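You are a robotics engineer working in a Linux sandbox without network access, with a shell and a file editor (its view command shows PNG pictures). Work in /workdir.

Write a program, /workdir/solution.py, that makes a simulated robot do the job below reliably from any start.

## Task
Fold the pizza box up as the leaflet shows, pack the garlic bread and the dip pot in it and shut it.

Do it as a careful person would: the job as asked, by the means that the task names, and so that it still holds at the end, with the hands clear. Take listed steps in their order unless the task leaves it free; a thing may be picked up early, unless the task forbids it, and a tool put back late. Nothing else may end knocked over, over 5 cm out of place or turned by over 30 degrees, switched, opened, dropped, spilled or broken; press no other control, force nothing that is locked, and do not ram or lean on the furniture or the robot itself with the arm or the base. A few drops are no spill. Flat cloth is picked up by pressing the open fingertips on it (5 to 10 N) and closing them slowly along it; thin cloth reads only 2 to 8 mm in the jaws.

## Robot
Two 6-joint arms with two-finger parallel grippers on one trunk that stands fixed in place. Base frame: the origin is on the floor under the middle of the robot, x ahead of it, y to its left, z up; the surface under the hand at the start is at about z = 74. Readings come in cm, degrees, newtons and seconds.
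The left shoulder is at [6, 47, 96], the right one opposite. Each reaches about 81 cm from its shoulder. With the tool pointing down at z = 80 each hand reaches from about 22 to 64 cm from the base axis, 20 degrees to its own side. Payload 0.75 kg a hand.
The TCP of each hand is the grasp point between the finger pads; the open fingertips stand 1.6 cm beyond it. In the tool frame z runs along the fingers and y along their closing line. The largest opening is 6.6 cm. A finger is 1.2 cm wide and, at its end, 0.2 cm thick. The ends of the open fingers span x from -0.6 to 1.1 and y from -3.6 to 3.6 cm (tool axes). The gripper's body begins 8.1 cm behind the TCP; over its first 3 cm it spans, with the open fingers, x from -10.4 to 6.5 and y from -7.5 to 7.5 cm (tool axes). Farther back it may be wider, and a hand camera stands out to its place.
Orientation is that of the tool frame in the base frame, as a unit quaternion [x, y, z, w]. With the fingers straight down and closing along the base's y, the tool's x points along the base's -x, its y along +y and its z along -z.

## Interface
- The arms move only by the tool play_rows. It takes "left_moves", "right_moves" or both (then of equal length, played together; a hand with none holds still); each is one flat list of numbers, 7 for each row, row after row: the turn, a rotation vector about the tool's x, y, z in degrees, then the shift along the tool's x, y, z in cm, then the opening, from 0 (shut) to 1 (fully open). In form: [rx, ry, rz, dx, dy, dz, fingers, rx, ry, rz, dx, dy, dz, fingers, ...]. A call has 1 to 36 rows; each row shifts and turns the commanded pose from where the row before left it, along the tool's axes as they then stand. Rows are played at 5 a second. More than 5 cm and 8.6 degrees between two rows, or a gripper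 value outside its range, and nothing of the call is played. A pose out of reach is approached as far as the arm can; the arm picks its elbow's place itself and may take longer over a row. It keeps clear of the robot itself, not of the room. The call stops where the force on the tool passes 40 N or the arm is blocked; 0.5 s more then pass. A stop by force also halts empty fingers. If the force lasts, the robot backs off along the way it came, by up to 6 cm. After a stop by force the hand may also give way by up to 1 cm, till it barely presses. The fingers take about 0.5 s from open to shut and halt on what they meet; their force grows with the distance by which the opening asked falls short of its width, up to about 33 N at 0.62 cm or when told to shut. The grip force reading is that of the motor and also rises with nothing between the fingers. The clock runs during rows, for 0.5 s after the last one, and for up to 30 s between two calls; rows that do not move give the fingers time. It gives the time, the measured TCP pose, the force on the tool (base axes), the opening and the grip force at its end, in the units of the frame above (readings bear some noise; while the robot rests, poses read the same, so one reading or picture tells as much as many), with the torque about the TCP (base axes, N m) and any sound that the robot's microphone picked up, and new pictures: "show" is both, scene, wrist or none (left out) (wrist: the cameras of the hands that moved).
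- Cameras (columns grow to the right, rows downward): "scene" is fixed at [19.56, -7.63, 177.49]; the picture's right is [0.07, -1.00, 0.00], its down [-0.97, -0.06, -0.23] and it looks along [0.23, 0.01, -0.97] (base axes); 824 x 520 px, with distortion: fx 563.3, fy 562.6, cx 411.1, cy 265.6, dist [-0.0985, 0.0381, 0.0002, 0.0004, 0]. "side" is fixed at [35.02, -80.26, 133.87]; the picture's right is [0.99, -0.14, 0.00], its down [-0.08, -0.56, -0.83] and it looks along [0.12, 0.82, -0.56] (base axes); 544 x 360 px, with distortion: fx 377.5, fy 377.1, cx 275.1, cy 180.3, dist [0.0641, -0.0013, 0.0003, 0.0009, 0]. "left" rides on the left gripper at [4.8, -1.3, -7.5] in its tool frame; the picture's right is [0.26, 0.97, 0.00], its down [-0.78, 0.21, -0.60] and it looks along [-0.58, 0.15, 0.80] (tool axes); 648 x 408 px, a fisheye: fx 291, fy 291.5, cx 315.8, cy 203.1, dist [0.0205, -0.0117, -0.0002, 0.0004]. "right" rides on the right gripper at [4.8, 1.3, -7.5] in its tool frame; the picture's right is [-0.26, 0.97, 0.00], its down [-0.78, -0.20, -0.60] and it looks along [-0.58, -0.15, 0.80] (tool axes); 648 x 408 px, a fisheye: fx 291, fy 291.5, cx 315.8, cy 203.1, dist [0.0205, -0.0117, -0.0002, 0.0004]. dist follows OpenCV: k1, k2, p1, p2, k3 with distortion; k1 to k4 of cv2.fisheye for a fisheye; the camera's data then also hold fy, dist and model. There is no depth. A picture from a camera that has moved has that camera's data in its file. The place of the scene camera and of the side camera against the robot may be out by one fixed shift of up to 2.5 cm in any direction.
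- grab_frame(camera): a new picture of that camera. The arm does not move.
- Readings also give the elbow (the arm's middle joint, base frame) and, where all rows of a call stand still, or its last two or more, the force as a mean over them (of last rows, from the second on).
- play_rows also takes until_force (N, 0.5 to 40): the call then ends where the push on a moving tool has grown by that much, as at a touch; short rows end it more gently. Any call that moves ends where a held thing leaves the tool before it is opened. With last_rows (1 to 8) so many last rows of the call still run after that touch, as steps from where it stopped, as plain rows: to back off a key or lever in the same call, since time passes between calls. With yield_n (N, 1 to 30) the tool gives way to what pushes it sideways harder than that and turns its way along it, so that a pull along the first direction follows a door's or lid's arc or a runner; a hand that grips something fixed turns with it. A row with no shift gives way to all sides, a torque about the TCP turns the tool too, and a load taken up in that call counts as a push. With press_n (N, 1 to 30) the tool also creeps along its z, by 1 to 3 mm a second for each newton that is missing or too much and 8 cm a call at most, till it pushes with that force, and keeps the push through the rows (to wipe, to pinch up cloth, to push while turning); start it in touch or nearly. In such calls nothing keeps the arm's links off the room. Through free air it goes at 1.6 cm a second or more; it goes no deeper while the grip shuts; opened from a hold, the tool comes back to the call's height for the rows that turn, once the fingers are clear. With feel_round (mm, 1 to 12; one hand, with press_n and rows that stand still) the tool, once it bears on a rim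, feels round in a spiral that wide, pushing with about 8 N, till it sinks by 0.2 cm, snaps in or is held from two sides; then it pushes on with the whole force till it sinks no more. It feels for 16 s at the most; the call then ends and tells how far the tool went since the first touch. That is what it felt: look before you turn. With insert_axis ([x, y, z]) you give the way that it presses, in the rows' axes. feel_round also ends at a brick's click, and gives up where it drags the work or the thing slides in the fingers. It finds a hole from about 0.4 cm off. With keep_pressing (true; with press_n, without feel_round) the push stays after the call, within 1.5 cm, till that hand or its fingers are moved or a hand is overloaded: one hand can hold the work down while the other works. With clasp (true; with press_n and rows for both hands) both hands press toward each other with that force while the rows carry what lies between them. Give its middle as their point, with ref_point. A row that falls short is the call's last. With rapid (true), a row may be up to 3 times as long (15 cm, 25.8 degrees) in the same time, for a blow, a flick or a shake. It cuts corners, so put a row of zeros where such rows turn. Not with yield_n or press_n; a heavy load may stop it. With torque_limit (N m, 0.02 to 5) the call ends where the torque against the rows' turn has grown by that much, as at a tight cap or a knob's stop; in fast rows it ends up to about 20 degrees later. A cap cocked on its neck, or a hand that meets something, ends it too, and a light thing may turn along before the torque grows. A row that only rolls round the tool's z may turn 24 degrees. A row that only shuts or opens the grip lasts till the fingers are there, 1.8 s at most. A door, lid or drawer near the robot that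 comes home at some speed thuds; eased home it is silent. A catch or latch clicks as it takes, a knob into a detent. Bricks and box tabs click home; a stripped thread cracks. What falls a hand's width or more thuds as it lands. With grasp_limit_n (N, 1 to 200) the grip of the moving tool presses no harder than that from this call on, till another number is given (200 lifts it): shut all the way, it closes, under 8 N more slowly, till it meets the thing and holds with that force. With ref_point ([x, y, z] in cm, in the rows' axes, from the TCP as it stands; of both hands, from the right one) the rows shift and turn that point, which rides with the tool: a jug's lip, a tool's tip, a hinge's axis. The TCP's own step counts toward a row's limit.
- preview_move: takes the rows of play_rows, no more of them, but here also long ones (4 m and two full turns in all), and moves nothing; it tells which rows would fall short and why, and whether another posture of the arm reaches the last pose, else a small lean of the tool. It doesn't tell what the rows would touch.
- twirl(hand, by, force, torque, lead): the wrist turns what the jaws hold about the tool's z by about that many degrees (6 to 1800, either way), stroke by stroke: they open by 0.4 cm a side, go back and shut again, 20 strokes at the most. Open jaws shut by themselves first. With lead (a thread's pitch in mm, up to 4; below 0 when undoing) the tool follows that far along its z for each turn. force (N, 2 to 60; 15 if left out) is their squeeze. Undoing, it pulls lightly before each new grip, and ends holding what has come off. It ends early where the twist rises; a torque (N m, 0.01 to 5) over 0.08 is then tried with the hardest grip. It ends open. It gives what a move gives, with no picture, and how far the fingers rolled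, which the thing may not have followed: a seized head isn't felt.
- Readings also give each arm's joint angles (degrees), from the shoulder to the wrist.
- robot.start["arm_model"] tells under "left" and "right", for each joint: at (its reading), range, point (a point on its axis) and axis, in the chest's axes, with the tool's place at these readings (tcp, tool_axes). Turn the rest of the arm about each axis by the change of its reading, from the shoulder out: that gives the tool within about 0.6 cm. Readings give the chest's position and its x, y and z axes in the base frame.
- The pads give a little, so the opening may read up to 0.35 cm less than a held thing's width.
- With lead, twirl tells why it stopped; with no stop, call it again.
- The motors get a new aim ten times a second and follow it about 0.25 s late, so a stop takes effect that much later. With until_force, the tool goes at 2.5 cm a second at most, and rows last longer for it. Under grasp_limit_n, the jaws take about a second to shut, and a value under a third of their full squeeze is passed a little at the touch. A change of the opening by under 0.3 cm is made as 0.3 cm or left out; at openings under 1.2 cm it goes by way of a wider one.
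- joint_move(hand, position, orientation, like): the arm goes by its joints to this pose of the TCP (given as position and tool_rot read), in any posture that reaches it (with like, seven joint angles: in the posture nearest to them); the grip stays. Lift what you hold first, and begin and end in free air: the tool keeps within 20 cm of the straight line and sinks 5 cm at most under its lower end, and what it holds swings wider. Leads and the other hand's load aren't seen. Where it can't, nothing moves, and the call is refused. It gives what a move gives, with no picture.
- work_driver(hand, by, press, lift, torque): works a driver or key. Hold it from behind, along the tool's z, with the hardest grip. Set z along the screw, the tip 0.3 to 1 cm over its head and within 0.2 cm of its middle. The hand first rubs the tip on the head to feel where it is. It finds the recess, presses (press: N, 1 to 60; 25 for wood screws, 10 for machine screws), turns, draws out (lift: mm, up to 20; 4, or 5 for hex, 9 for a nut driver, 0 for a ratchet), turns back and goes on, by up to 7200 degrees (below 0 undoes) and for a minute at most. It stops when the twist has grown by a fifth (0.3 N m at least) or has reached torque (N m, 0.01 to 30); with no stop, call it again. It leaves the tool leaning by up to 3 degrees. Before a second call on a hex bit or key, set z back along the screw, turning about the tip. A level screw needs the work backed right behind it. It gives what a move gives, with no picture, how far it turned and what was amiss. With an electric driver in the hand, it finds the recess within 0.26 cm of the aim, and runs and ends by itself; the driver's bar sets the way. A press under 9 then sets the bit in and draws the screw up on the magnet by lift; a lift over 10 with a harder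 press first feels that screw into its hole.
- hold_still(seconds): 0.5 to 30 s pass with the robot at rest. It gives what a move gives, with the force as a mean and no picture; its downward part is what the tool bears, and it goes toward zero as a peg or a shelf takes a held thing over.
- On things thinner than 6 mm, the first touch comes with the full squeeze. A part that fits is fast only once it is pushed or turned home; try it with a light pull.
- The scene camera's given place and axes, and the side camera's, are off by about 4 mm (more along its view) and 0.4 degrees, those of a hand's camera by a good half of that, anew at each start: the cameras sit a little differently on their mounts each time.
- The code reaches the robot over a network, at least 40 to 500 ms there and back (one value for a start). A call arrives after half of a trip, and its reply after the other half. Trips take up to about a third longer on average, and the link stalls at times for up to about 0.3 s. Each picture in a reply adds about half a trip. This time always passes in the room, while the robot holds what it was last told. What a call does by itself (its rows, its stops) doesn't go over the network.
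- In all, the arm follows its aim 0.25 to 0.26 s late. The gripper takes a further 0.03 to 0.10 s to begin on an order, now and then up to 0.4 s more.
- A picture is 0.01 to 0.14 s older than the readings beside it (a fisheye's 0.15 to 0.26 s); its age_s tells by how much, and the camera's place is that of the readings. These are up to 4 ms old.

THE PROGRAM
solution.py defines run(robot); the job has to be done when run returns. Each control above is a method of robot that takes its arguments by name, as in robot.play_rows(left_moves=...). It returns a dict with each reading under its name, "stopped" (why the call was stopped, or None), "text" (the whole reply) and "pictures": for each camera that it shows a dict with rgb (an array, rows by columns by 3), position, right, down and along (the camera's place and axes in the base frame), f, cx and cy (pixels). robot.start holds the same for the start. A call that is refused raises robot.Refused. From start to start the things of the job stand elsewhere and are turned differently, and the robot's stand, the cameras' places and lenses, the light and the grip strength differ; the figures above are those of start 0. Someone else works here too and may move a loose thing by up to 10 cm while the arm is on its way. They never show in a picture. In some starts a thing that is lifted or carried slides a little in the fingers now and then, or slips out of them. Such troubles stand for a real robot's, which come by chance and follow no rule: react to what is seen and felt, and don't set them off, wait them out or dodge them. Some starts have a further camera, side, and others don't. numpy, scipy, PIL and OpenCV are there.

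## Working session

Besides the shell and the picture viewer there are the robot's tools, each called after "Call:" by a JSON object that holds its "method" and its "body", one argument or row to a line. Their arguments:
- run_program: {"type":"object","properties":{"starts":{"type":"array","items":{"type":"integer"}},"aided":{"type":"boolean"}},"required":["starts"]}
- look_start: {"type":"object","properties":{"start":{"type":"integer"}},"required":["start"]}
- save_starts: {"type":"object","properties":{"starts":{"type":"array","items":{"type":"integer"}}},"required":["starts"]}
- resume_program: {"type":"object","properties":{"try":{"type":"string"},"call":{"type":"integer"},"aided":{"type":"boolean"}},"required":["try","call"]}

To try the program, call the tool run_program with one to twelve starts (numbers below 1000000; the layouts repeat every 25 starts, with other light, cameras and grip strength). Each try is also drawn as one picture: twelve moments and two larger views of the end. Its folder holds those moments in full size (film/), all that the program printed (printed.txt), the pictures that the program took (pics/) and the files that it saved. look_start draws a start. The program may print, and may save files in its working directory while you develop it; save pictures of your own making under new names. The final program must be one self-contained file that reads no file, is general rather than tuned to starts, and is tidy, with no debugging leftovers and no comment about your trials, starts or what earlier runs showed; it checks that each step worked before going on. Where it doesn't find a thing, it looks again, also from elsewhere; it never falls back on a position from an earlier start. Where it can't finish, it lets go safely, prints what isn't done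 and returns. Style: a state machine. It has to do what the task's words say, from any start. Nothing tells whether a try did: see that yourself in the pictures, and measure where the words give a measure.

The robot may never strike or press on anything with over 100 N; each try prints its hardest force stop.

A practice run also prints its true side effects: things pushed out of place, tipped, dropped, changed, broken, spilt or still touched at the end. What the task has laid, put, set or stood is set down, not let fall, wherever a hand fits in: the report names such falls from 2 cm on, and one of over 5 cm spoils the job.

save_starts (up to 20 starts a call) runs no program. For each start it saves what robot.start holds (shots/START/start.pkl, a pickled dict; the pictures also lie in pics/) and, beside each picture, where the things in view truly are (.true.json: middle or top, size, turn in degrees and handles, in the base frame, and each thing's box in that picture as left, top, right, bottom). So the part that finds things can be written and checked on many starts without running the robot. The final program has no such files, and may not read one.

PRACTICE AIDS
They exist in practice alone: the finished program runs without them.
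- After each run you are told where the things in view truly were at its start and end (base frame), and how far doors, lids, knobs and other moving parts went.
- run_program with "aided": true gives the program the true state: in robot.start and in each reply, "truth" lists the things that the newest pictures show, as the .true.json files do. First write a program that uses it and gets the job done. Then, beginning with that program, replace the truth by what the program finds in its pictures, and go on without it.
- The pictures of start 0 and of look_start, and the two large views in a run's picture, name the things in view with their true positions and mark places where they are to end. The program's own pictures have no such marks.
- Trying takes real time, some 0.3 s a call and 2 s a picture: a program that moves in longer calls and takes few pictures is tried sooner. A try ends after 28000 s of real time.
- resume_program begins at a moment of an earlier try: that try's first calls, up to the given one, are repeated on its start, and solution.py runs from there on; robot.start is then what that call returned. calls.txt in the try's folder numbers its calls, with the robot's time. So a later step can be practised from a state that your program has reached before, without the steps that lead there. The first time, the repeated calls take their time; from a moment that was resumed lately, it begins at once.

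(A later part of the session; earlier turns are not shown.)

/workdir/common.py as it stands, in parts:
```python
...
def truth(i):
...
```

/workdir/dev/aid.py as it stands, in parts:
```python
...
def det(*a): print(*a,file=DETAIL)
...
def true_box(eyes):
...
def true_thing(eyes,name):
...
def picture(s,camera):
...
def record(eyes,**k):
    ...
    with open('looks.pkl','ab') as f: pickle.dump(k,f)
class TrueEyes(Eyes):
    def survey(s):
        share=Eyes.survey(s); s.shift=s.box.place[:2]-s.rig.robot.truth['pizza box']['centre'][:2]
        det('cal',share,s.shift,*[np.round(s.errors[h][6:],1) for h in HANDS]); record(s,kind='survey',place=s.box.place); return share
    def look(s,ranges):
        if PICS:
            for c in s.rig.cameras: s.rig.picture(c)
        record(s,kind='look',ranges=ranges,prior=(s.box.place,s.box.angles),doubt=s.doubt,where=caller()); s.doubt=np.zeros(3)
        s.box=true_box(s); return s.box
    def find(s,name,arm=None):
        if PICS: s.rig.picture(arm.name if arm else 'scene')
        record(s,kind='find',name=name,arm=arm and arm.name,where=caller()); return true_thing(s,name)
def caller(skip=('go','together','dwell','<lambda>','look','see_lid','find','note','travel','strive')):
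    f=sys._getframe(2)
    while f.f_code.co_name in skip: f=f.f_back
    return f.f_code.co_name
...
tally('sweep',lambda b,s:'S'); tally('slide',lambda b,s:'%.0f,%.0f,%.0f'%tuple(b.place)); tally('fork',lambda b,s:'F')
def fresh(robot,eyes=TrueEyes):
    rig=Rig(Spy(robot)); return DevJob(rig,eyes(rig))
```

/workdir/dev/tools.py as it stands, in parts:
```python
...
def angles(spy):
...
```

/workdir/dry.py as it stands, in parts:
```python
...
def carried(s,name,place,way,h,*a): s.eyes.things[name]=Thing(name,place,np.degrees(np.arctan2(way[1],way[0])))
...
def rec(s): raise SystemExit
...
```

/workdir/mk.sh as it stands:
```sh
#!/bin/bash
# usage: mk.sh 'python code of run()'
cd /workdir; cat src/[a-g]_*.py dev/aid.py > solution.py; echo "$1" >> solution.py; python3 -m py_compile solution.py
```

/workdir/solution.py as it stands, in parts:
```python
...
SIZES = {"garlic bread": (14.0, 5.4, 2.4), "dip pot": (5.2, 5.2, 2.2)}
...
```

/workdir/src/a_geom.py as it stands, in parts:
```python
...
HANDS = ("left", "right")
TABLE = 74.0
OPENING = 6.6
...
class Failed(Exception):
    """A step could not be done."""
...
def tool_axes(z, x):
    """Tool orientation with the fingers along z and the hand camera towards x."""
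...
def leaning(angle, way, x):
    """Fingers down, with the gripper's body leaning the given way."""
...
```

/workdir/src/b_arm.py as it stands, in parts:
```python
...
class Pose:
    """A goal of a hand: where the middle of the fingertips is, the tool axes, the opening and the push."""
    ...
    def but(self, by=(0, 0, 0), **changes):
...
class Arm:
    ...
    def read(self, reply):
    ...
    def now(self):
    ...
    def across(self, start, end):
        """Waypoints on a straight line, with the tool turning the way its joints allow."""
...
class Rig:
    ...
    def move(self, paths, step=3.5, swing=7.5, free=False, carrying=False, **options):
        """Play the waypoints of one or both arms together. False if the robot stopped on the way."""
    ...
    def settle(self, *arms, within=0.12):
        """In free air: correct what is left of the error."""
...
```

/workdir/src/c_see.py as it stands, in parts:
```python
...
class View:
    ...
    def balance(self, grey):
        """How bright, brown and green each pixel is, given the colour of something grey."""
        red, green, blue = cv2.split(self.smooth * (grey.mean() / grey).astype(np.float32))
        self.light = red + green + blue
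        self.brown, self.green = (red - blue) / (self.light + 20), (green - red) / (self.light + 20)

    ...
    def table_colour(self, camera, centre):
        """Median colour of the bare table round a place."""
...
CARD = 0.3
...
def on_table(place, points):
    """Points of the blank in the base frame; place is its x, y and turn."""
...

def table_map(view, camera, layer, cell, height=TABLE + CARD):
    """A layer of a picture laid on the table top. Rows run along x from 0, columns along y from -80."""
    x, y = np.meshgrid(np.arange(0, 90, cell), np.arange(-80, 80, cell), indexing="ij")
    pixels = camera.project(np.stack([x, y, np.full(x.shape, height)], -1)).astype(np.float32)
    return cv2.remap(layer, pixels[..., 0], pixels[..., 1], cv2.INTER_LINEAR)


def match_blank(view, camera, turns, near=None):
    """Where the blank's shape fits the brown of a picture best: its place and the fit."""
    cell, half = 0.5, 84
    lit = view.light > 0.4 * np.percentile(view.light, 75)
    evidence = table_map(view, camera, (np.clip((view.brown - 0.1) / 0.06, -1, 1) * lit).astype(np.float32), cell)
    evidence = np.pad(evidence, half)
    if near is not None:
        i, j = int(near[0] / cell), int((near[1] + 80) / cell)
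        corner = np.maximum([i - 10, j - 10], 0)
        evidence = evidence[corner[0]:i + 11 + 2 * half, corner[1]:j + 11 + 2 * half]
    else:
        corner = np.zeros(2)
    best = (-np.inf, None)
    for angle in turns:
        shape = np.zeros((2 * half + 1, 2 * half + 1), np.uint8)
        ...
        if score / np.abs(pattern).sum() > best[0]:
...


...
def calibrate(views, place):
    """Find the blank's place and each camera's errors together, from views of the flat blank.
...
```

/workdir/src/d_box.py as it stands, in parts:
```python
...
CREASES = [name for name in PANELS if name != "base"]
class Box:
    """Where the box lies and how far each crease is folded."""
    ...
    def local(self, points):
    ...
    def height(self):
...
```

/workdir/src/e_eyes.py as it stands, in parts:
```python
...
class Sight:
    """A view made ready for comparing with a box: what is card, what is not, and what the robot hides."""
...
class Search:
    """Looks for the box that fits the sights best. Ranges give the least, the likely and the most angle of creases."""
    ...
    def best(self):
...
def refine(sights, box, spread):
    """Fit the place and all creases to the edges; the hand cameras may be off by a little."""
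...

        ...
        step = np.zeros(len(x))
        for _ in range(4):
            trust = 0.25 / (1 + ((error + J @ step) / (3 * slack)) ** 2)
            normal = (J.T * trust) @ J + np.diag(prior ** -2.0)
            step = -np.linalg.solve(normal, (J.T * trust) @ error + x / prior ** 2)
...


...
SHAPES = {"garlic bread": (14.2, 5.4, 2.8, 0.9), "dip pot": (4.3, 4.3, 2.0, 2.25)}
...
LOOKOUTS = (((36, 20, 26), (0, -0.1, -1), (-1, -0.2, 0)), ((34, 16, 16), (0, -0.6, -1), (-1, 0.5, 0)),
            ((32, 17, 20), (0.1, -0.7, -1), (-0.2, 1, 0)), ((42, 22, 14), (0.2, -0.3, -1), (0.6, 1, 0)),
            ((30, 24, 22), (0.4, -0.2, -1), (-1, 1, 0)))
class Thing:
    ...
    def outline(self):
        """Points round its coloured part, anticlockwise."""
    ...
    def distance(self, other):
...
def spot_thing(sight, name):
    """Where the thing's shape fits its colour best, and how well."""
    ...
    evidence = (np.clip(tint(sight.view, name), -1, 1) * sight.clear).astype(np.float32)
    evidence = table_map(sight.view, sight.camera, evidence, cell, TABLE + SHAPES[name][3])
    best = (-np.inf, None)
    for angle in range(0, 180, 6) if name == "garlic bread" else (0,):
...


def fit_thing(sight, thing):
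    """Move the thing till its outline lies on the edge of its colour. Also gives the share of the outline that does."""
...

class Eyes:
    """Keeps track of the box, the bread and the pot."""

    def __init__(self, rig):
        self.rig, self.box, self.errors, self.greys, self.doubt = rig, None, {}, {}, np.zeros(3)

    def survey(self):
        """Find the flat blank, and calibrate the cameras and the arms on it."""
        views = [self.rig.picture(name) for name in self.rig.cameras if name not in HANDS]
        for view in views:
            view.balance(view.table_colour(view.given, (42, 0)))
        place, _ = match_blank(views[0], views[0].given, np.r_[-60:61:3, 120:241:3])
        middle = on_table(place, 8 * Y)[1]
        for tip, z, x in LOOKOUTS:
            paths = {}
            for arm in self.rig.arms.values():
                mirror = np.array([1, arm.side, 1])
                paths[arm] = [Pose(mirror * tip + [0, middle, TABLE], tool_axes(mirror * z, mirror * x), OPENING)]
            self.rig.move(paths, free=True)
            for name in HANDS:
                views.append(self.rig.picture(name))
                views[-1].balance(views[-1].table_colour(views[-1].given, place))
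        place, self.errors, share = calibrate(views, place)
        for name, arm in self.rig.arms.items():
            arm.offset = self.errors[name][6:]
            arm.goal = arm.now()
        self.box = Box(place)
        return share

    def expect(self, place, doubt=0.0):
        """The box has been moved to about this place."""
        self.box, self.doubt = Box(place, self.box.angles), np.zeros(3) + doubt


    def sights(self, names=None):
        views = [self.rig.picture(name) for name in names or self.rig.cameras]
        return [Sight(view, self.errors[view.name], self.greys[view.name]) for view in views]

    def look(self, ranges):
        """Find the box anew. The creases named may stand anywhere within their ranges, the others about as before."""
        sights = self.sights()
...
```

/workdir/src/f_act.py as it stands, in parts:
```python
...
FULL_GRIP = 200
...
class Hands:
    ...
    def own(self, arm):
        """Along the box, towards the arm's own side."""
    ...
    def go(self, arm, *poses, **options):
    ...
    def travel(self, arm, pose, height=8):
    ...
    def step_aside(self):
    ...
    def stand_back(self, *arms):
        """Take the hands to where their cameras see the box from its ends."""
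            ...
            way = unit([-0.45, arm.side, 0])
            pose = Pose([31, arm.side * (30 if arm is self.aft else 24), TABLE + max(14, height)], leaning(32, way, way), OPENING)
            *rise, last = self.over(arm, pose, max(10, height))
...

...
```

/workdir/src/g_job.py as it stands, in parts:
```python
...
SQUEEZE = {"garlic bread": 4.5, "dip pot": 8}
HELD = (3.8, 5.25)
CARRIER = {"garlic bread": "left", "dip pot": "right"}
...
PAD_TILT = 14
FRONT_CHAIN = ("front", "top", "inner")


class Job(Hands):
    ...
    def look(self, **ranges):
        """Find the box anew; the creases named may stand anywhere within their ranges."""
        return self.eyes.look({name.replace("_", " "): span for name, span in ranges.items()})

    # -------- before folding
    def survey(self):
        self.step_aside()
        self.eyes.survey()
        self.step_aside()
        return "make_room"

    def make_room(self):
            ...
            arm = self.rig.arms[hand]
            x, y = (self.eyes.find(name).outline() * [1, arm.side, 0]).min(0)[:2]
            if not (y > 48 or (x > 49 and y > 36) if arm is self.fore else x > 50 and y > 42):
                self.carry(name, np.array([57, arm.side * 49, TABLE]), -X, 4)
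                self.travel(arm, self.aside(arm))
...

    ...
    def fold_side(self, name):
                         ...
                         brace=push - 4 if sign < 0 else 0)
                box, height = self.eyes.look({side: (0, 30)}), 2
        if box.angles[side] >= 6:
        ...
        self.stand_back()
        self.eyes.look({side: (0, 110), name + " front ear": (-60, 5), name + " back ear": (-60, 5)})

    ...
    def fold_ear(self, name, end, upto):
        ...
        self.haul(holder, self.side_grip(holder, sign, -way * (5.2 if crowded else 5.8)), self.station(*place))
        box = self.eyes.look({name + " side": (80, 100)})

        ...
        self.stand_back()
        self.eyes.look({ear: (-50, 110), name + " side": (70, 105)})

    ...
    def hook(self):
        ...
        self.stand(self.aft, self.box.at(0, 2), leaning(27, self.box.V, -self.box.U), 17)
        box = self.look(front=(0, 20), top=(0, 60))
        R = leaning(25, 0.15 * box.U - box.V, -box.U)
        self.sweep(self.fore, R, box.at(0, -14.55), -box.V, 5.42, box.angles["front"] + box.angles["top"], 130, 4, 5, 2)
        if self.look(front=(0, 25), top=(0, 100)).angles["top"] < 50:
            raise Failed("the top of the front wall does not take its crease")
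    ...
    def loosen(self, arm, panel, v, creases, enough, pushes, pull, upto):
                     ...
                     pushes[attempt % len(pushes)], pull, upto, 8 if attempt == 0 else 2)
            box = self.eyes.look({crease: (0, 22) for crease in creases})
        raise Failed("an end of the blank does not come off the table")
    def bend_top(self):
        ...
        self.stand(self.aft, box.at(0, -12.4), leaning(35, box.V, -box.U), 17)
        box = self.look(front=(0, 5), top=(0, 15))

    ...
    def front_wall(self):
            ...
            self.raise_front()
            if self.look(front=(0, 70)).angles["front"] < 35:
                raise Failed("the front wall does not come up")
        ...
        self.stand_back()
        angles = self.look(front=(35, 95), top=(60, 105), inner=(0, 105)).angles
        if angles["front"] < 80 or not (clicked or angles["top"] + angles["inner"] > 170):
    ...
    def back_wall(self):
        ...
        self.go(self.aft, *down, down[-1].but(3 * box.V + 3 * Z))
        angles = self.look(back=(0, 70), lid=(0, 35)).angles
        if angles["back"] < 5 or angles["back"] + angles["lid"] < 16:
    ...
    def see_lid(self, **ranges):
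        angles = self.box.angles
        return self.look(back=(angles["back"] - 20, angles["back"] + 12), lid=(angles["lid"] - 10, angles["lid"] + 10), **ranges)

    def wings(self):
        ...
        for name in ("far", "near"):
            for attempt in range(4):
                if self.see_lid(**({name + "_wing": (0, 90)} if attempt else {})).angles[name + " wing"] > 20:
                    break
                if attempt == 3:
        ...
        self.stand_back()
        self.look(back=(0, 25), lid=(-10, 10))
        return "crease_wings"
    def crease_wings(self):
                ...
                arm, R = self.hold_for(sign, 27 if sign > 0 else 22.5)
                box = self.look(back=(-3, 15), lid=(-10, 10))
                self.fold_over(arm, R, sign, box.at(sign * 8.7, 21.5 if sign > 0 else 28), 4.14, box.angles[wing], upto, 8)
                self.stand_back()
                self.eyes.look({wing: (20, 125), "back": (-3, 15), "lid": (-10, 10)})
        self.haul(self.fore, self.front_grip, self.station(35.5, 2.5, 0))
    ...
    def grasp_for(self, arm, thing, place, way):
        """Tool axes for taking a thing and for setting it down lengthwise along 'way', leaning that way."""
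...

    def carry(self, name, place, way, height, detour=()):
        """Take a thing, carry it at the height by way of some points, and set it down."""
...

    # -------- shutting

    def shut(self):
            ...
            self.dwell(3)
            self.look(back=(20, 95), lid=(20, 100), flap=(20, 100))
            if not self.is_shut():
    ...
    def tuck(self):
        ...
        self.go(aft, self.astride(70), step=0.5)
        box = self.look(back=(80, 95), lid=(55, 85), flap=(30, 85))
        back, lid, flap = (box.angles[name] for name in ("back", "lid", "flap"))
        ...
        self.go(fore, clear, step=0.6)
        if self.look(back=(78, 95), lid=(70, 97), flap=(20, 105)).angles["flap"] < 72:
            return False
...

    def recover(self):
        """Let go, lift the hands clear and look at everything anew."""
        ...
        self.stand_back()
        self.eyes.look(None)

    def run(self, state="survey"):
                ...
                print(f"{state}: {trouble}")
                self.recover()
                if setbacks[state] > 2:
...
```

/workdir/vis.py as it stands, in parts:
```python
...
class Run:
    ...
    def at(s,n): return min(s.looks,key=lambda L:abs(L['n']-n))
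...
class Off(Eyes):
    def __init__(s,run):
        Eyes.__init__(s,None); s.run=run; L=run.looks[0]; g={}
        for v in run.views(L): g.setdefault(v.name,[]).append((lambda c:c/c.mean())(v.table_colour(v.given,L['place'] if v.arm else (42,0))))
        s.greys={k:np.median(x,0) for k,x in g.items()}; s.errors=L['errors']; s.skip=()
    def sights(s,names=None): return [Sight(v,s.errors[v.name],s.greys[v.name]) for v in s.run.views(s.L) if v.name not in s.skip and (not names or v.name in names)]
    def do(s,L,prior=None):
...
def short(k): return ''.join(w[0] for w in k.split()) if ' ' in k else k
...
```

```bash
cd /workdir; cp -r src src_old3; python3 - <<'E'
s=open('src/e_eyes.py').read()
a=s.index("class Eyes:")
s=s[:a]+'''class Eyes:
    """Keeps track of the box, the bread and the pot."""

    def __init__(self, rig):
        self.rig, self.box, self.errors, self.greys, self.doubt = rig, None, {}, {}, np.zeros(3)
        self.fixed = sorted(name for name in rig.cameras if name not in HANDS)

    def view(self, name, place=(42, 0)):
        """A picture whose colours are balanced on the table round a place."""
        view = self.rig.picture(name)
        view.balance(view.table_colour(view.given, place))
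        return view

    def survey(self):
        """Find the flat blank, and calibrate the cameras and the arms on it."""
        views = [self.view(name) for name in self.fixed]
        place, fit = match_blank(views[0], views[0].given, np.r_[-60:61:3, 120:241:3])
        if fit < 0.4:
            raise Failed("the blank is not to be seen")
        middle = on_table(place, 8 * Y)[1]
        for tip, z, x in LOOKOUTS:
            paths = {}
            for arm in self.rig.arms.values():
                mirror = np.array([1, arm.side, 1])
                paths[arm] = [Pose(mirror * tip + [0, middle, TABLE], tool_axes(mirror * z, mirror * x), OPENING)]
            self.rig.move(paths, free=True)
            views += [self.view(name, place) for name in HANDS]
        place, self.errors, share = calibrate(views, place)
        self.greys = {name: np.median([view.grey for view in views if view.name == name], 0) for name in self.errors}
        for name, arm in self.rig.arms.items():
            arm.offset = self.errors[name][6:]
            arm.goal = arm.now()
        self.box = Box(place)
        return share

    def expect(self, place=None, doubt=0.0, **angles):
        """The hands have moved the box to about this place, or its creases to about these angles."""
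        self.box = Box(self.box.place if place is None else place, self.box.angles).but(**angles)
        self.doubt = self.doubt + doubt

    def sights(self, names):
        return [Sight(self.rig.picture(name), self.errors[name], self.greys[name]) for name in names]

    def look(self, ranges):
        """Find the box anew. The creases named may stand anywhere within their ranges, the others about as before."""
        sights = self.sights(self.fixed + list(HANDS))
        expected = self.box.but(**{name: likely for name, (_, likely, _) in ranges.items()})
        box = Search(sights, expected, ranges, self.doubt).best()
        self.box, self.spread = refine(sights, box, {name: 6 if name in ranges else 1.5 for name in CREASES})
        self.doubt = np.zeros(3)
        return self.box

    def find(self, name):
        """The bread or the pot as a fixed camera sees it, or None."""
        for camera in self.fixed:
            sight, = self.sights([camera])
            thing, fit = spot_thing(sight, name)
            if fit > (0.5 if camera == "scene" else 0.6):
                fitted, share = fit_thing(sight, thing)
                return fitted if share > 0.75 else thing
        return None

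    def close_up(self, thing, arm):
        """The thing as the hand above it sees it, or None if it is no longer about there."""
        sight, = self.sights([arm.name])
        fitted, share = fit_thing(sight, thing)
        return fitted if share > 0.75 else None
'''
s=s.replace("    evidence = table_map(sight.view, sight.camera, evidence, cell, TABLE + SHAPES[name][3])\n","    evidence = table_map(sight.camera, evidence, cell, TABLE + SHAPES[name][3])\n")
open('src/e_eyes.py','w').write(s)
s=open('src/c_see.py').read()
s=s.replace("def table_map(view, camera,","def table_map(camera,").replace("table_map(view, camera, (np.clip","table_map(camera, (np.clip")
s=s.replace("        red, green, blue = cv2.split(self.smooth * (grey.mean() / grey).astype(np.float32))","        self.grey = grey / grey.mean()\n        red, green, blue = cv2.split(self.smooth / self.grey.astype(np.float32))")
open('src/c_see.py','w').write(s)

s=open('src/f_act.py').read()
s=s.replace("pose = Pose([31, arm.side * (30 if arm is self.aft else 24), TABLE + max(14, height)], leaning(32, way, way), OPENING)","pose = Pose([27.5, arm.side * (28 if arm is self.aft else 24), TABLE + max(14, height)], leaning(12, way, way), OPENING)")
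open('src/f_act.py','w').write(s)

s=open('src/g_job.py').read()
def rep(a,b,n=1):
    global s
    assert s.count(a)>=1,a
    s=s.replace(a,b)
rep('''        """Find the box anew; the creases named may stand anywhere within their ranges."""
        return self.eyes.look({name.replace("_", " "): span for name, span in ranges.items()})
''','''        """Find the box anew; for the creases named: the least, the likely and the most angle."""
        return self.eyes.look(ranges)

    def about(self, less, more, *creases):
        """Ranges round the angles last seen."""
        return {name: self.box.angles[name] + np.array([-less, 0, more]) for name in creases}

    def find(self, name):
        """The bread or the pot; if it is hidden, the hands get out of the way."""
        for make_way in (None, self.stand_back, self.step_aside):
            if make_way:
                make_way()
            if thing := self.eyes.find(name):
                return thing
        raise Failed(f"the {name} is not to be seen")
''')
rep('''        self.eyes.survey()
        self.step_aside()
''','''        share = self.eyes.survey()
        self.step_aside()
        place = self.box.place
        if share < 0.7 or np.any(np.abs(self.look().place - place) > [0.5, 0.5, 1.5]):
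            raise Failed("the views of the blank do not agree")
''')
rep("(self.eyes.find(name).outline() * [1, arm.side, 0]).min(0)[:2]","(self.find(name).outline() * [1, arm.side, 0]).min(0)[:2]")
rep("self.carry(name, np.array([57, arm.side * 49, TABLE]), -X, 4)","self.carry(name, np.array([57, arm.side * 49, TABLE]), -X)")
rep("self.eyes.look({side: (0, 30)}), 2","self.eyes.look({side: (0, 5, 30)}), 2")
rep('''self.eyes.look({side: (0, 110), name + " front ear": (-60, 5), name + " back ear": (-60, 5)})''',
    '''self.eyes.look({side: (0, 88, 110), name + " front ear": (-60, -20, 5), name + " back ear": (-60, -20, 5)})''')
rep('''box = self.eyes.look({name + " side": (80, 100)})''','''box = self.eyes.look({name + " side": (80, 90, 100)} | self.about(25, 15, ear))''')
rep('''self.eyes.look({ear: (-50, 110), name + " side": (70, 105)})''','''self.eyes.look(self.about(40, 15, *EARS) | {ear: (-50, 84, 110), name + " side": (70, 88, 105)})''')
rep('''FRONT_CHAIN = ("front", "top", "inner")''','''FRONT_CHAIN = ("front", "top", "inner")
EARS = [name for name in CREASES if "ear" in name.split()]''')
rep("self.look(front=(0, 20), top=(0, 60))","self.look(front=(0, 5, 20), top=(0, 35, 60))")
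rep("self.look(front=(0, 25), top=(0, 100))","self.look(front=(0, 8, 25), top=(0, 70, 100))")
rep("{crease: (0, 22) for crease in creases}","{crease: (0, 3, 22) for crease in creases}")
rep("self.look(front=(0, 5), top=(0, 15))","self.look(front=(0, 0, 5), top=(0, 4, 15))")
rep("self.look(front=(0, 70))","self.look(front=(0, 50, 70))")
rep("self.look(front=(35, 95), top=(60, 105), inner=(0, 105))","self.look(front=(35, 90, 95), top=(60, 84, 105), inner=(0, 96, 105))")
rep("self.look(back=(0, 70), lid=(0, 35))","self.look(back=(0, 22 if again else 32, 70), lid=(0, 8, 35))")
rep('''        angles = self.box.angles
        return self.look(back=(angles["back"] - 20, angles["back"] + 12), lid=(angles["lid"] - 10, angles["lid"] + 10), **ranges)
''','''        return self.eyes.look(self.about(20, 12, "back") | self.about(10, 10, "lid") | ranges)
''')
rep('''{name + "_wing": (0, 90)}''','''{name + " wing": (0, 45, 90)}''')
rep("self.look(back=(0, 25), lid=(-10, 10))","self.look(back=(-2, 2, 25), lid=(-10, 1, 10))")
rep("self.look(back=(-3, 15), lid=(-10, 10))","self.look(back=(-3, 2, 15), lid=(-10, 0, 10))")
rep('''{wing: (20, 125), "back": (-3, 15), "lid": (-10, 10)}''','''{wing: (20, 96, 125), "back": (-3, 2, 15), "lid": (-10, 1, 10)}''')
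rep('''        for _ in range(4):
            self.stand_back()
            box = self.see_lid(flap=(-10, 85))''','''        for attempt in range(4):
            self.stand_back()
            box = self.see_lid(flap=(-10, 56 if attempt else self.box.angles["flap"], 85))''')
rep("self.look(back=(20, 95), lid=(20, 100), flap=(20, 100))","self.look(back=(20, 88, 95), lid=(20, 94, 100), flap=(20, 85, 100))")
rep("self.look(back=(80, 95), lid=(55, 85), flap=(30, 85))",'self.look(back=(80, 89, 95), lid=(55, 64, 85), flap=(30, 55, 85))')
rep('''self.look(back=(78, 95), lid=(70, 97), flap=(20, 105)).angles["flap"] < 72''','''self.look(back=(78, 88, 95), lid=(70, 88, 97), flap=(20, 85, 105)).angles["flap"] < 58''')

a=s.index("    def carry("); b=s.index("    # -------- shutting")
s=s[:a]+'''    def hover(self, arm, name, place, way):
        """Bring the open hand over a thing. Returns its poses for taking the thing and for setting it down."""
        thing = None
        for _ in range(6):
            thing = before = thing or self.find(name)
            R, S = self.grasp_for(arm, thing, place, way)
            lift = (0.35 + 0.52 * abs(R[2, 0]) + 3.3 * abs(R[2, 1])) * Z
            near = np.linalg.norm(arm.goal.tip - thing.centre) < 9
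            self.travel(arm, Pose(thing.centre + lift + 5 * Z, R, OPENING), 0 if near else self.box.height() + 5)
            self.rig.settle(arm)
            thing = self.eyes.close_up(thing, arm)
            if thing and thing.distance(before) < 0.5:
                return Pose(thing.centre + lift, R, OPENING), Pose(place + lift, S, 0)
        raise Failed(f"the {name} does not stay in its place")

    def carry(self, name, place, way, route=()):
        """Take a thing, carry it low by way of some points, and set it down."""
        arm = self.rig.arms[CARRIER[name]]
        grasp, down = self.hover(arm, name, place, way)
        self.go(arm, grasp.but(2 * Z), grasp, step=1)
        for _ in range(7):
            before = arm.width
            self.go(arm, *[grasp.but(width=0)] * 4, grasp_limit_n=SQUEEZE[name])
            if before - arm.width < 0.12:
                if arm.width < HELD[1]:
                    break
                grasp, down = grasp.but(0.2 * Z), down.but(0.2 * Z)    # fingers that rub on the table do not close
        width = arm.width
        if HELD[0] < width < HELD[1]:
            self.go(arm, grasp.but(1.5 * Z, width=0), step=0.8, free=True, carrying=True)
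        if not HELD[0] < arm.width < HELD[1] or width - arm.width > 0.4:
            raise Failed(f"the {name} is not in the fingers")
        stops = [arm.goal.but(Z), *[down.but(point - place) for point in route or [place + 2.5 * Z]]]
        self.go(arm, stops[0], *[pose for a, b in zip(stops, stops[1:]) for pose in arm.across(a, b)], down.but(1.5 * Z), free=True, carrying=True)
        self.go(arm, down, down.but(-0.1 * Z), step=0.5, carrying=True)
        free = down.but(width=min(OPENING, arm.width + 1.2))
        self.go(arm, free, free, free, free.but(8 * Z), grasp_limit_n=FULL_GRIP)

    def pack(self):
        for name in ("dip pot", "garlic bread"):
            arm = self.rig.arms[CARRIER[name]]
            box = self.see_lid()
            if not self.packed(name):
                u, v = (3.3, 3.5 if arm is self.aft else -3.5) if name == "dip pot" else (-2.8, 0.3)
                route = [(18, 24, 2.5), (15, 13, 6.3)] if arm is self.aft else [(u + 6, -26, 2.5), (u + 3, -19, 6.3)]
                self.carry(name, box.at(u, v, CARD), self.own(arm), [box.at(*point) for point in route + [(u, v, 6.3)]])
                self.stand_back()
                if not self.packed(name):
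                    raise Failed(f"the {name} does not lie in the box")
        return "shut"

    def packed(self, name):
        u, v, _ = np.abs(self.box.local(self.find(name).outline())).max(0)
        return u < 7.8 and v < 8.5

'''+s[b:]
rep("        self.eyes.look(None)\n","        self.eyes.look({name: (-50 if name in EARS else -3, angle, 110) for name, angle in self.box.angles.items() if name.split()[-1] in AT_WORK[state]})\n")
rep("    def recover(self):","    def recover(self, state):")
rep("                self.recover()","                self.recover(state)")
rep('''EARS = [''','''AT_WORK = {"survey": "", "make_room": "", "position": "", "sides": "side ear", "ears": "side ear", "hook": "front top ear",
           "front_wall": "front top inner", "back_wall": "back lid", "wings": "back lid wing", "crease_wings": "back lid wing",
           "flap": "back lid flap", "pack": "back lid", "shut": "back lid flap"}
EARS = [''')
open('src/g_job.py','w').write(s)

s=open('dev/aid.py').read()
a=s.index("class TrueEyes"); b=s.index("def caller(")
s=s[:a]+'''class RealEyes(Eyes):
    def survey(s):
        share=Eyes.survey(s); s.shift=s.box.place[:2]-s.rig.robot.truth['pizza box']['centre'][:2]
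        det('cal %.2f'%share,s.shift,*[np.round(s.errors[h][6:],1) for h in HANDS]); record(s,kind='survey',place=s.box.place); return share
    def look(s,ranges):
        prior,doubt=s.box,s.doubt; b=Eyes.look(s,ranges); t=true_box(s); w=caller()
        record(s,kind='look',ranges=ranges,prior=(prior.place,prior.angles),doubt=doubt,where=w)
        dp=b.place-t.place; bad={k:b.angles[k]-t.angles[k] for k in CREASES if abs(b.angles[k]-t.angles[k])>(2.5 if k in ranges else 6)}
        det(s.rig.robot.n,'   LOOK',w,'[%.2f %.2f %.1f]'%tuple(dp),' '.join(f"{short(k)}={t.angles[k]:.0f}{d:+.0f}" for k,d in bad.items()))
        worst={k:d for k,d in bad.items() if abs(d)>(8 if k not in('top','inner','flap') else 20)}
        if worst or abs(dp[:2]).max()>.4 or abs(dp[2])>1.3: print('  ?',s.rig.robot.n,w,'[%.1f %.1f %.1f]'%tuple(dp),' '.join(f"{short(k)}={t.angles[k]:.0f}{d:+.0f}" for k,d in worst.items()))
        return b
    def told(s,name,th,arm):
        record(s,kind='find',name=name,arm=arm,where=caller()); t=true_thing(s,name)
        det(s.rig.robot.n,'   FIND',name,arm,th and np.round([(th.centre-t.centre)@t.along,(th.centre-t.centre)@t.across,(th.angle-t.angle+90)%180-90],2)); return th
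    def find(s,name): return s.told(name,Eyes.find(s,name),None)
    def close_up(s,thing,arm): return s.told(thing.name,Eyes.close_up(s,thing,arm),arm.name)
class TrueEyes(RealEyes):
    def look(s,ranges): s.box=true_box(s); return s.box
    def find(s,name): return true_thing(s,name)
    def close_up(s,thing,arm): return true_thing(s,thing.name)
'''+s[b:]
s=s.replace("def fresh(robot,eyes=TrueEyes)","def fresh(robot,eyes=RealEyes)").replace("'see_lid','find',","'see_lid','find','told','close_up',")
open('dev/aid.py','w').write(s)
s=open('vis.py').read()
s=s.replace("Eyes.__init__(s,None); s.run=run;","s.fixed=['scene','side']; s.run=run;")
s=s.replace("    def sights(s,names=None): return [Sight(v,s.errors[v.name],s.greys[v.name]) for v in s.run.views(s.L) if v.name not in s.skip and (not names or v.name in names)]",
"    def sights(s,names=None): return [Sight(v,s.errors[v.name],s.greys[v.name]) for v in sorted(s.run.views(s.L),key=lambda v:v.name!='scene') if v.name not in s.skip and (not names or v.name in names)]")
open('vis.py','w').write(s)
E
cat dry.py
```

```text
"""dry.py START [v]: kinematic dry run of the whole job with an idealised box."""
import sys,os,pickle,glob,json,numpy as np,collections
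os.makedirs('/tmp/dry',exist_ok=True); os.chdir('/tmp/dry'); sys.path.insert(0,'/workdir'); import common
for f in sorted(glob.glob('/workdir/src/[a-g]_*.py'))+['/workdir/dev/clear.py']: exec(compile(open(f).read(),f,'exec'))
V='v' in sys.argv; seen=set()
def play(s,plans,free,options,carrying=False):
    f=sys._getframe(1); names=[]
    while f.f_code.co_name!='run':
        if f.f_code.co_name not in('move','go','together'): names.append(f"{f.f_code.co_name}:{f.f_lineno}")
        f=f.f_back
    out=[]
    for a,plan in plans.items():
        Q=np.array([a.aim]+[r[1] for r in plan]); d=[a.posture(r[0])[1] for r in plan]
        o=[x for x in s.arms.values() if x is not a][0]
        gap=min(dist(cloud(r[0]),(plans[o][min(i,len(plans[o])-1)][0] if o in plans else o.goal)) for i,r in list(enumerate(plan))[::-3])
        c=np.concatenate([cloud(r[0]) for r in plan[::-2]]); low=c[c[:,2]<85]
        bad=max(d)>55.5 or min(d)<18 or Q[1:,4].min()<19 or Q[1:,4].max()>106 or gap<1.5 or (len(low) and low[:,0].min()<18.5) or np.abs(np.diff(Q,axis=0)).max()>28 or c[:,2].min()<75
        if bad or V: out.append(f"{a.name[0]} d{min(d):.0f}-{max(d):.0f} p{Q[1:,4].min():.0f}-{Q[1:,4].max():.0f} r{Q[1:,5].min():.0f}..{Q[1:,5].max():.0f} dq{np.abs(np.diff(Q,axis=0)).max():.0f} gap{gap:.1f} xmin{low[:,0].min() if len(low) else 99:.0f} zmin{c[:,2].min():.0f}")
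        a.goal,a.aim,a.way,a.sent=plan[-1]; a.q=a.aim; a.width=a.goal.width or 4.8
    for a,plan in plans.items():
        if 'carry' not in str(names) and hasattr(EYES[0],'things'):
            g=min(dist(t.outline()+2*Z,r[0]) for t in EYES[0].things.values() for r in plan[::-2])
            if g<3: out.append(f'{a.name} THING {g:.1f}')
    if out: print('  ','<'.join(names[:3]),*out)
    s.heard+='click'; return True

Rig.press=lambda *a:True; Rig.settle=lambda *a,**k:None; Rig.play=play; Rig.pin=lambda s,a:None; Hands.dwell=lambda s,t:None
class Fake(Eyes):
    def survey(s):
        b=T['pizza box']; s.box=Box([*b['centre'][:2],(b['yaw']+90)%360-90]); s.things={n:Thing(n,[*T[n]['centre'][:2],TABLE],T[n]['yaw']) for n in SIZES}
    def look(s,ranges):
        s.box=Box(s.box.place,s.box.angles|s.next); s.next={}; return s.box
    next={}
    def find(s,name,arm=None): return s.things[name]
def after(name,f):
    g=getattr(Job,name)
    def h(s,*a,**k):
        r=g(s,*a,**k); s.eyes.next={**s.eyes.next,**(f(s,*a) or {})}; return r
    setattr(Job,name,h)
def which(s,out): return 'far side' if out@s.box.U>.9 else 'near side' if out@s.box.U<-.9 else 'front' if out@s.box.V<0 else 'lid'
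after('pry',lambda s,arm,f,h,out,*a:{which(s,out):10})
after('sweep',lambda s,arm,f,h,out,L,*a:{which(s,out)[:-4]+'wing':99} if L<4.5 else {which(s,out):90,which(s,out)[:-4]+'front ear':-30,which(s,out)[:-4]+'back ear':-30} if 'side' in which(s,out) else {'top':68,'front':8})
after('bend_top',lambda s:{'top':34,'front':0}); after('raise_front',lambda s:{'front':50}); after('work_tabs_home',lambda s:{'front':90,'top':88,'inner':92})
after('fork_wing',lambda s,n:{n+' wing':48}); after('stand',lambda s,arm,p,R,f=0,*a:{'back':4,'lid':0} if f==8 else {}); after('tuck',lambda s:{'back':90,'lid':90,'flap':88}); after('lower_lid',lambda s:{'back':90,'lid':70})
def ear(s,n,e,u): s.eyes.box=s.box.but(**{f'{n} {e} ear':84})
after('fold_ear',ear); after('fork',lambda s,arm,at,a,upto,*r:{'flap':58} if upto==116 else {})
def slid(s,p): s.eyes.box=Box(p-[0,0,.2*(p[2]-s.box.place[2])]); s.eyes.expect=lambda *a:s.eyes.__dict__.pop('expect')
after('slide',slid)
def carried(s,name,place,way,h,*a): s.eyes.things[name]=Thing(name,place,np.degrees(np.arctan2(way[1],way[0])))
after('carry',carried); _l=Job.loosen
def loosen(s,arm,panel,*a):
    _l(s,arm,panel,*a)
    if panel=='flap': s.eyes.next={'back':34 if s.box.angles['far wing']<80 else 21,'lid':8}
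Job.loosen=loosen
def rec(s): raise SystemExit
Job.recover=rec
for i in [int(x) for x in sys.argv[1].split(',')]:
    T=common.truth(i); print('START',i)
    if any(n not in T for n in SIZES): continue
    class R: start=common.start(i)
    rig=Rig(R()); job=Job(rig,Fake(rig)); EYES=[job.eyes]
    if len(sys.argv)>2 and sys.argv[2]!='v': setattr(job,sys.argv[2],lambda:'done')
    try: job.run()
    except SystemExit: pass
```

```bash
cd /workdir; python3 - <<'E'
s=open('dry.py').read()
s=s.replace("for n in SIZES}","for n in SHAPES}; return 1").replace("for n in SIZES)","for n in SHAPES)")
s=s.replace("    def find(s,name,arm=None): return s.things[name]","    def find(s,name): return s.things[name]\n    def close_up(s,t,arm): return t")
s=s.replace("def carried(s,name,place,way,h,*a)","def carried(s,name,place,way,*a)").replace("def rec(s):","def rec(s,state):").replace("t.outline()+2*Z","t.outline()+Z").replace("if 'carry' not in str(names)","if 'carry' not in str(names) and 'hover' not in str(names)")
open('dry.py','w').write(s)
E
python3 dry.py 1,2,7,9 2>&1 | cut -c1-170 | head -70
```

```text
START 1
   travel:84<haul:200<fold_ear:137 r d31-35 p15-44 r-26..150 dq8 gap27.5 xmin19 zmin79
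   haul:201<fold_ear:137<h:39 r d35-35 p15-15 r140..140 dq0 gap28.7 xmin19 zmin79
   haul:202<fold_ear:137<h:39 r d35-36 p15-20 r124..140 dq5 gap28.4 xmin19 zmin79
   fork:223<h:39<fold_ear:146 l d46-51 p36-59 r-24..156 dq8 gap0.8 xmin25 zmin79
   fork:223<h:39<fold_ear:146 r d41-48 p45-54 r-3..165 dq6 gap0.8 xmin23 zmin79
   fork:223<h:39<fold_ear:146 l d48-56 p44-69 r-81..100 dq7 gap3.3 xmin33 zmin79
   fork:227<h:39<fold_ear:146 l d49-56 p48-68 r39..97 dq8 gap3.5 xmin33 zmin79
   carry:434<h:39<pack:446 l d48-56 p44-68 r-70..-3 dq6 gap8.1 xmin28 zmin79
   stand_back:103<pack:447 l d31-56 p55-79 r-32..-29 dq14 gap4.5 xmin99 zmin89
START 2
   travel:84<haul:200<fold_ear:137 l d31-35 p15-44 r-26..150 dq8 gap27.5 xmin19 zmin79
   haul:201<fold_ear:137<h:39 l d35-35 p15-15 r140..140 dq0 gap28.7 xmin19 zmin79
   haul:202<fold_ear:137<h:39 l d35-36 p15-20 r124..140 dq5 gap28.4 xmin19 zmin79
   fork:223<h:39<fold_ear:146 r d46-51 p36-59 r-24..156 dq8 gap0.8 xmin25 zmin79
   fork:223<h:39<fold_ear:146 l d41-48 p45-54 r-3..165 dq6 gap0.8 xmin23 zmin79
   fork:223<h:39<fold_ear:146 r d48-56 p44-69 r-81..100 dq7 gap3.3 xmin33 zmin79
   fork:227<h:39<fold_ear:146 r d49-56 p48-68 r39..97 dq8 gap3.5 xmin33 zmin79
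START 7
   travel:84<haul:200<fold_ear:137 r d31-35 p15-44 r-26..150 dq8 gap27.5 xmin19 zmin79
   haul:201<fold_ear:137<h:39 r d35-35 p15-15 r140..140 dq0 gap28.7 xmin19 zmin79
   haul:202<fold_ear:137<h:39 r d35-36 p15-20 r124..140 dq5 gap28.4 xmin19 zmin79
   fork:223<h:39<fold_ear:146 l d46-51 p36-59 r-24..156 dq8 gap0.7 xmin25 zmin79
   fork:223<h:39<fold_ear:146 r d41-48 p45-54 r-3..165 dq6 gap0.8 xmin23 zmin79
   fork:223<h:39<fold_ear:146 l d48-56 p44-69 r-81..100 dq7 gap3.3 xmin33 zmin79
   fork:227<h:39<fold_ear:146 l d49-56 p48-68 r39..97 dq8 gap3.5 xmin33 zmin79
   carry:434<h:39<pack:446 l d48-56 p44-68 r-70..-3 dq6 gap8.1 xmin28 zmin79
   stand_back:103<pack:447 l d31-56 p55-79 r-32..-29 dq14 gap4.5 xmin99 zmin89
START 9
   travel:84<haul:200<fold_ear:137 r d31-35 p15-44 r-26..150 dq8 gap27.5 xmin19 zmin79
   haul:201<fold_ear:137<h:39 r d35-35 p15-15 r140..140 dq0 gap28.7 xmin19 zmin79
   haul:202<fold_ear:137<h:39 r d35-36 p15-20 r124..140 dq5 gap28.4 xmin19 zmin79
   fork:223<h:39<fold_ear:146 l d46-51 p36-59 r-24..156 dq8 gap0.8 xmin25 zmin79
   fork:223<h:39<fold_ear:146 r d41-48 p45-54 r-3..165 dq6 gap0.8 xmin23 zmin79
   fork:223<h:39<fold_ear:146 l d48-56 p44-69 r-81..100 dq7 gap3.3 xmin33 zmin79
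   fork:227<h:39<fold_ear:146 l d49-56 p48-68 r39..97 dq8 gap3.5 xmin33 zmin79
```

```bash
cd /workdir; ./mk.sh 'def run(robot):
 fresh(robot).run()'
```

```text
(no output)
```

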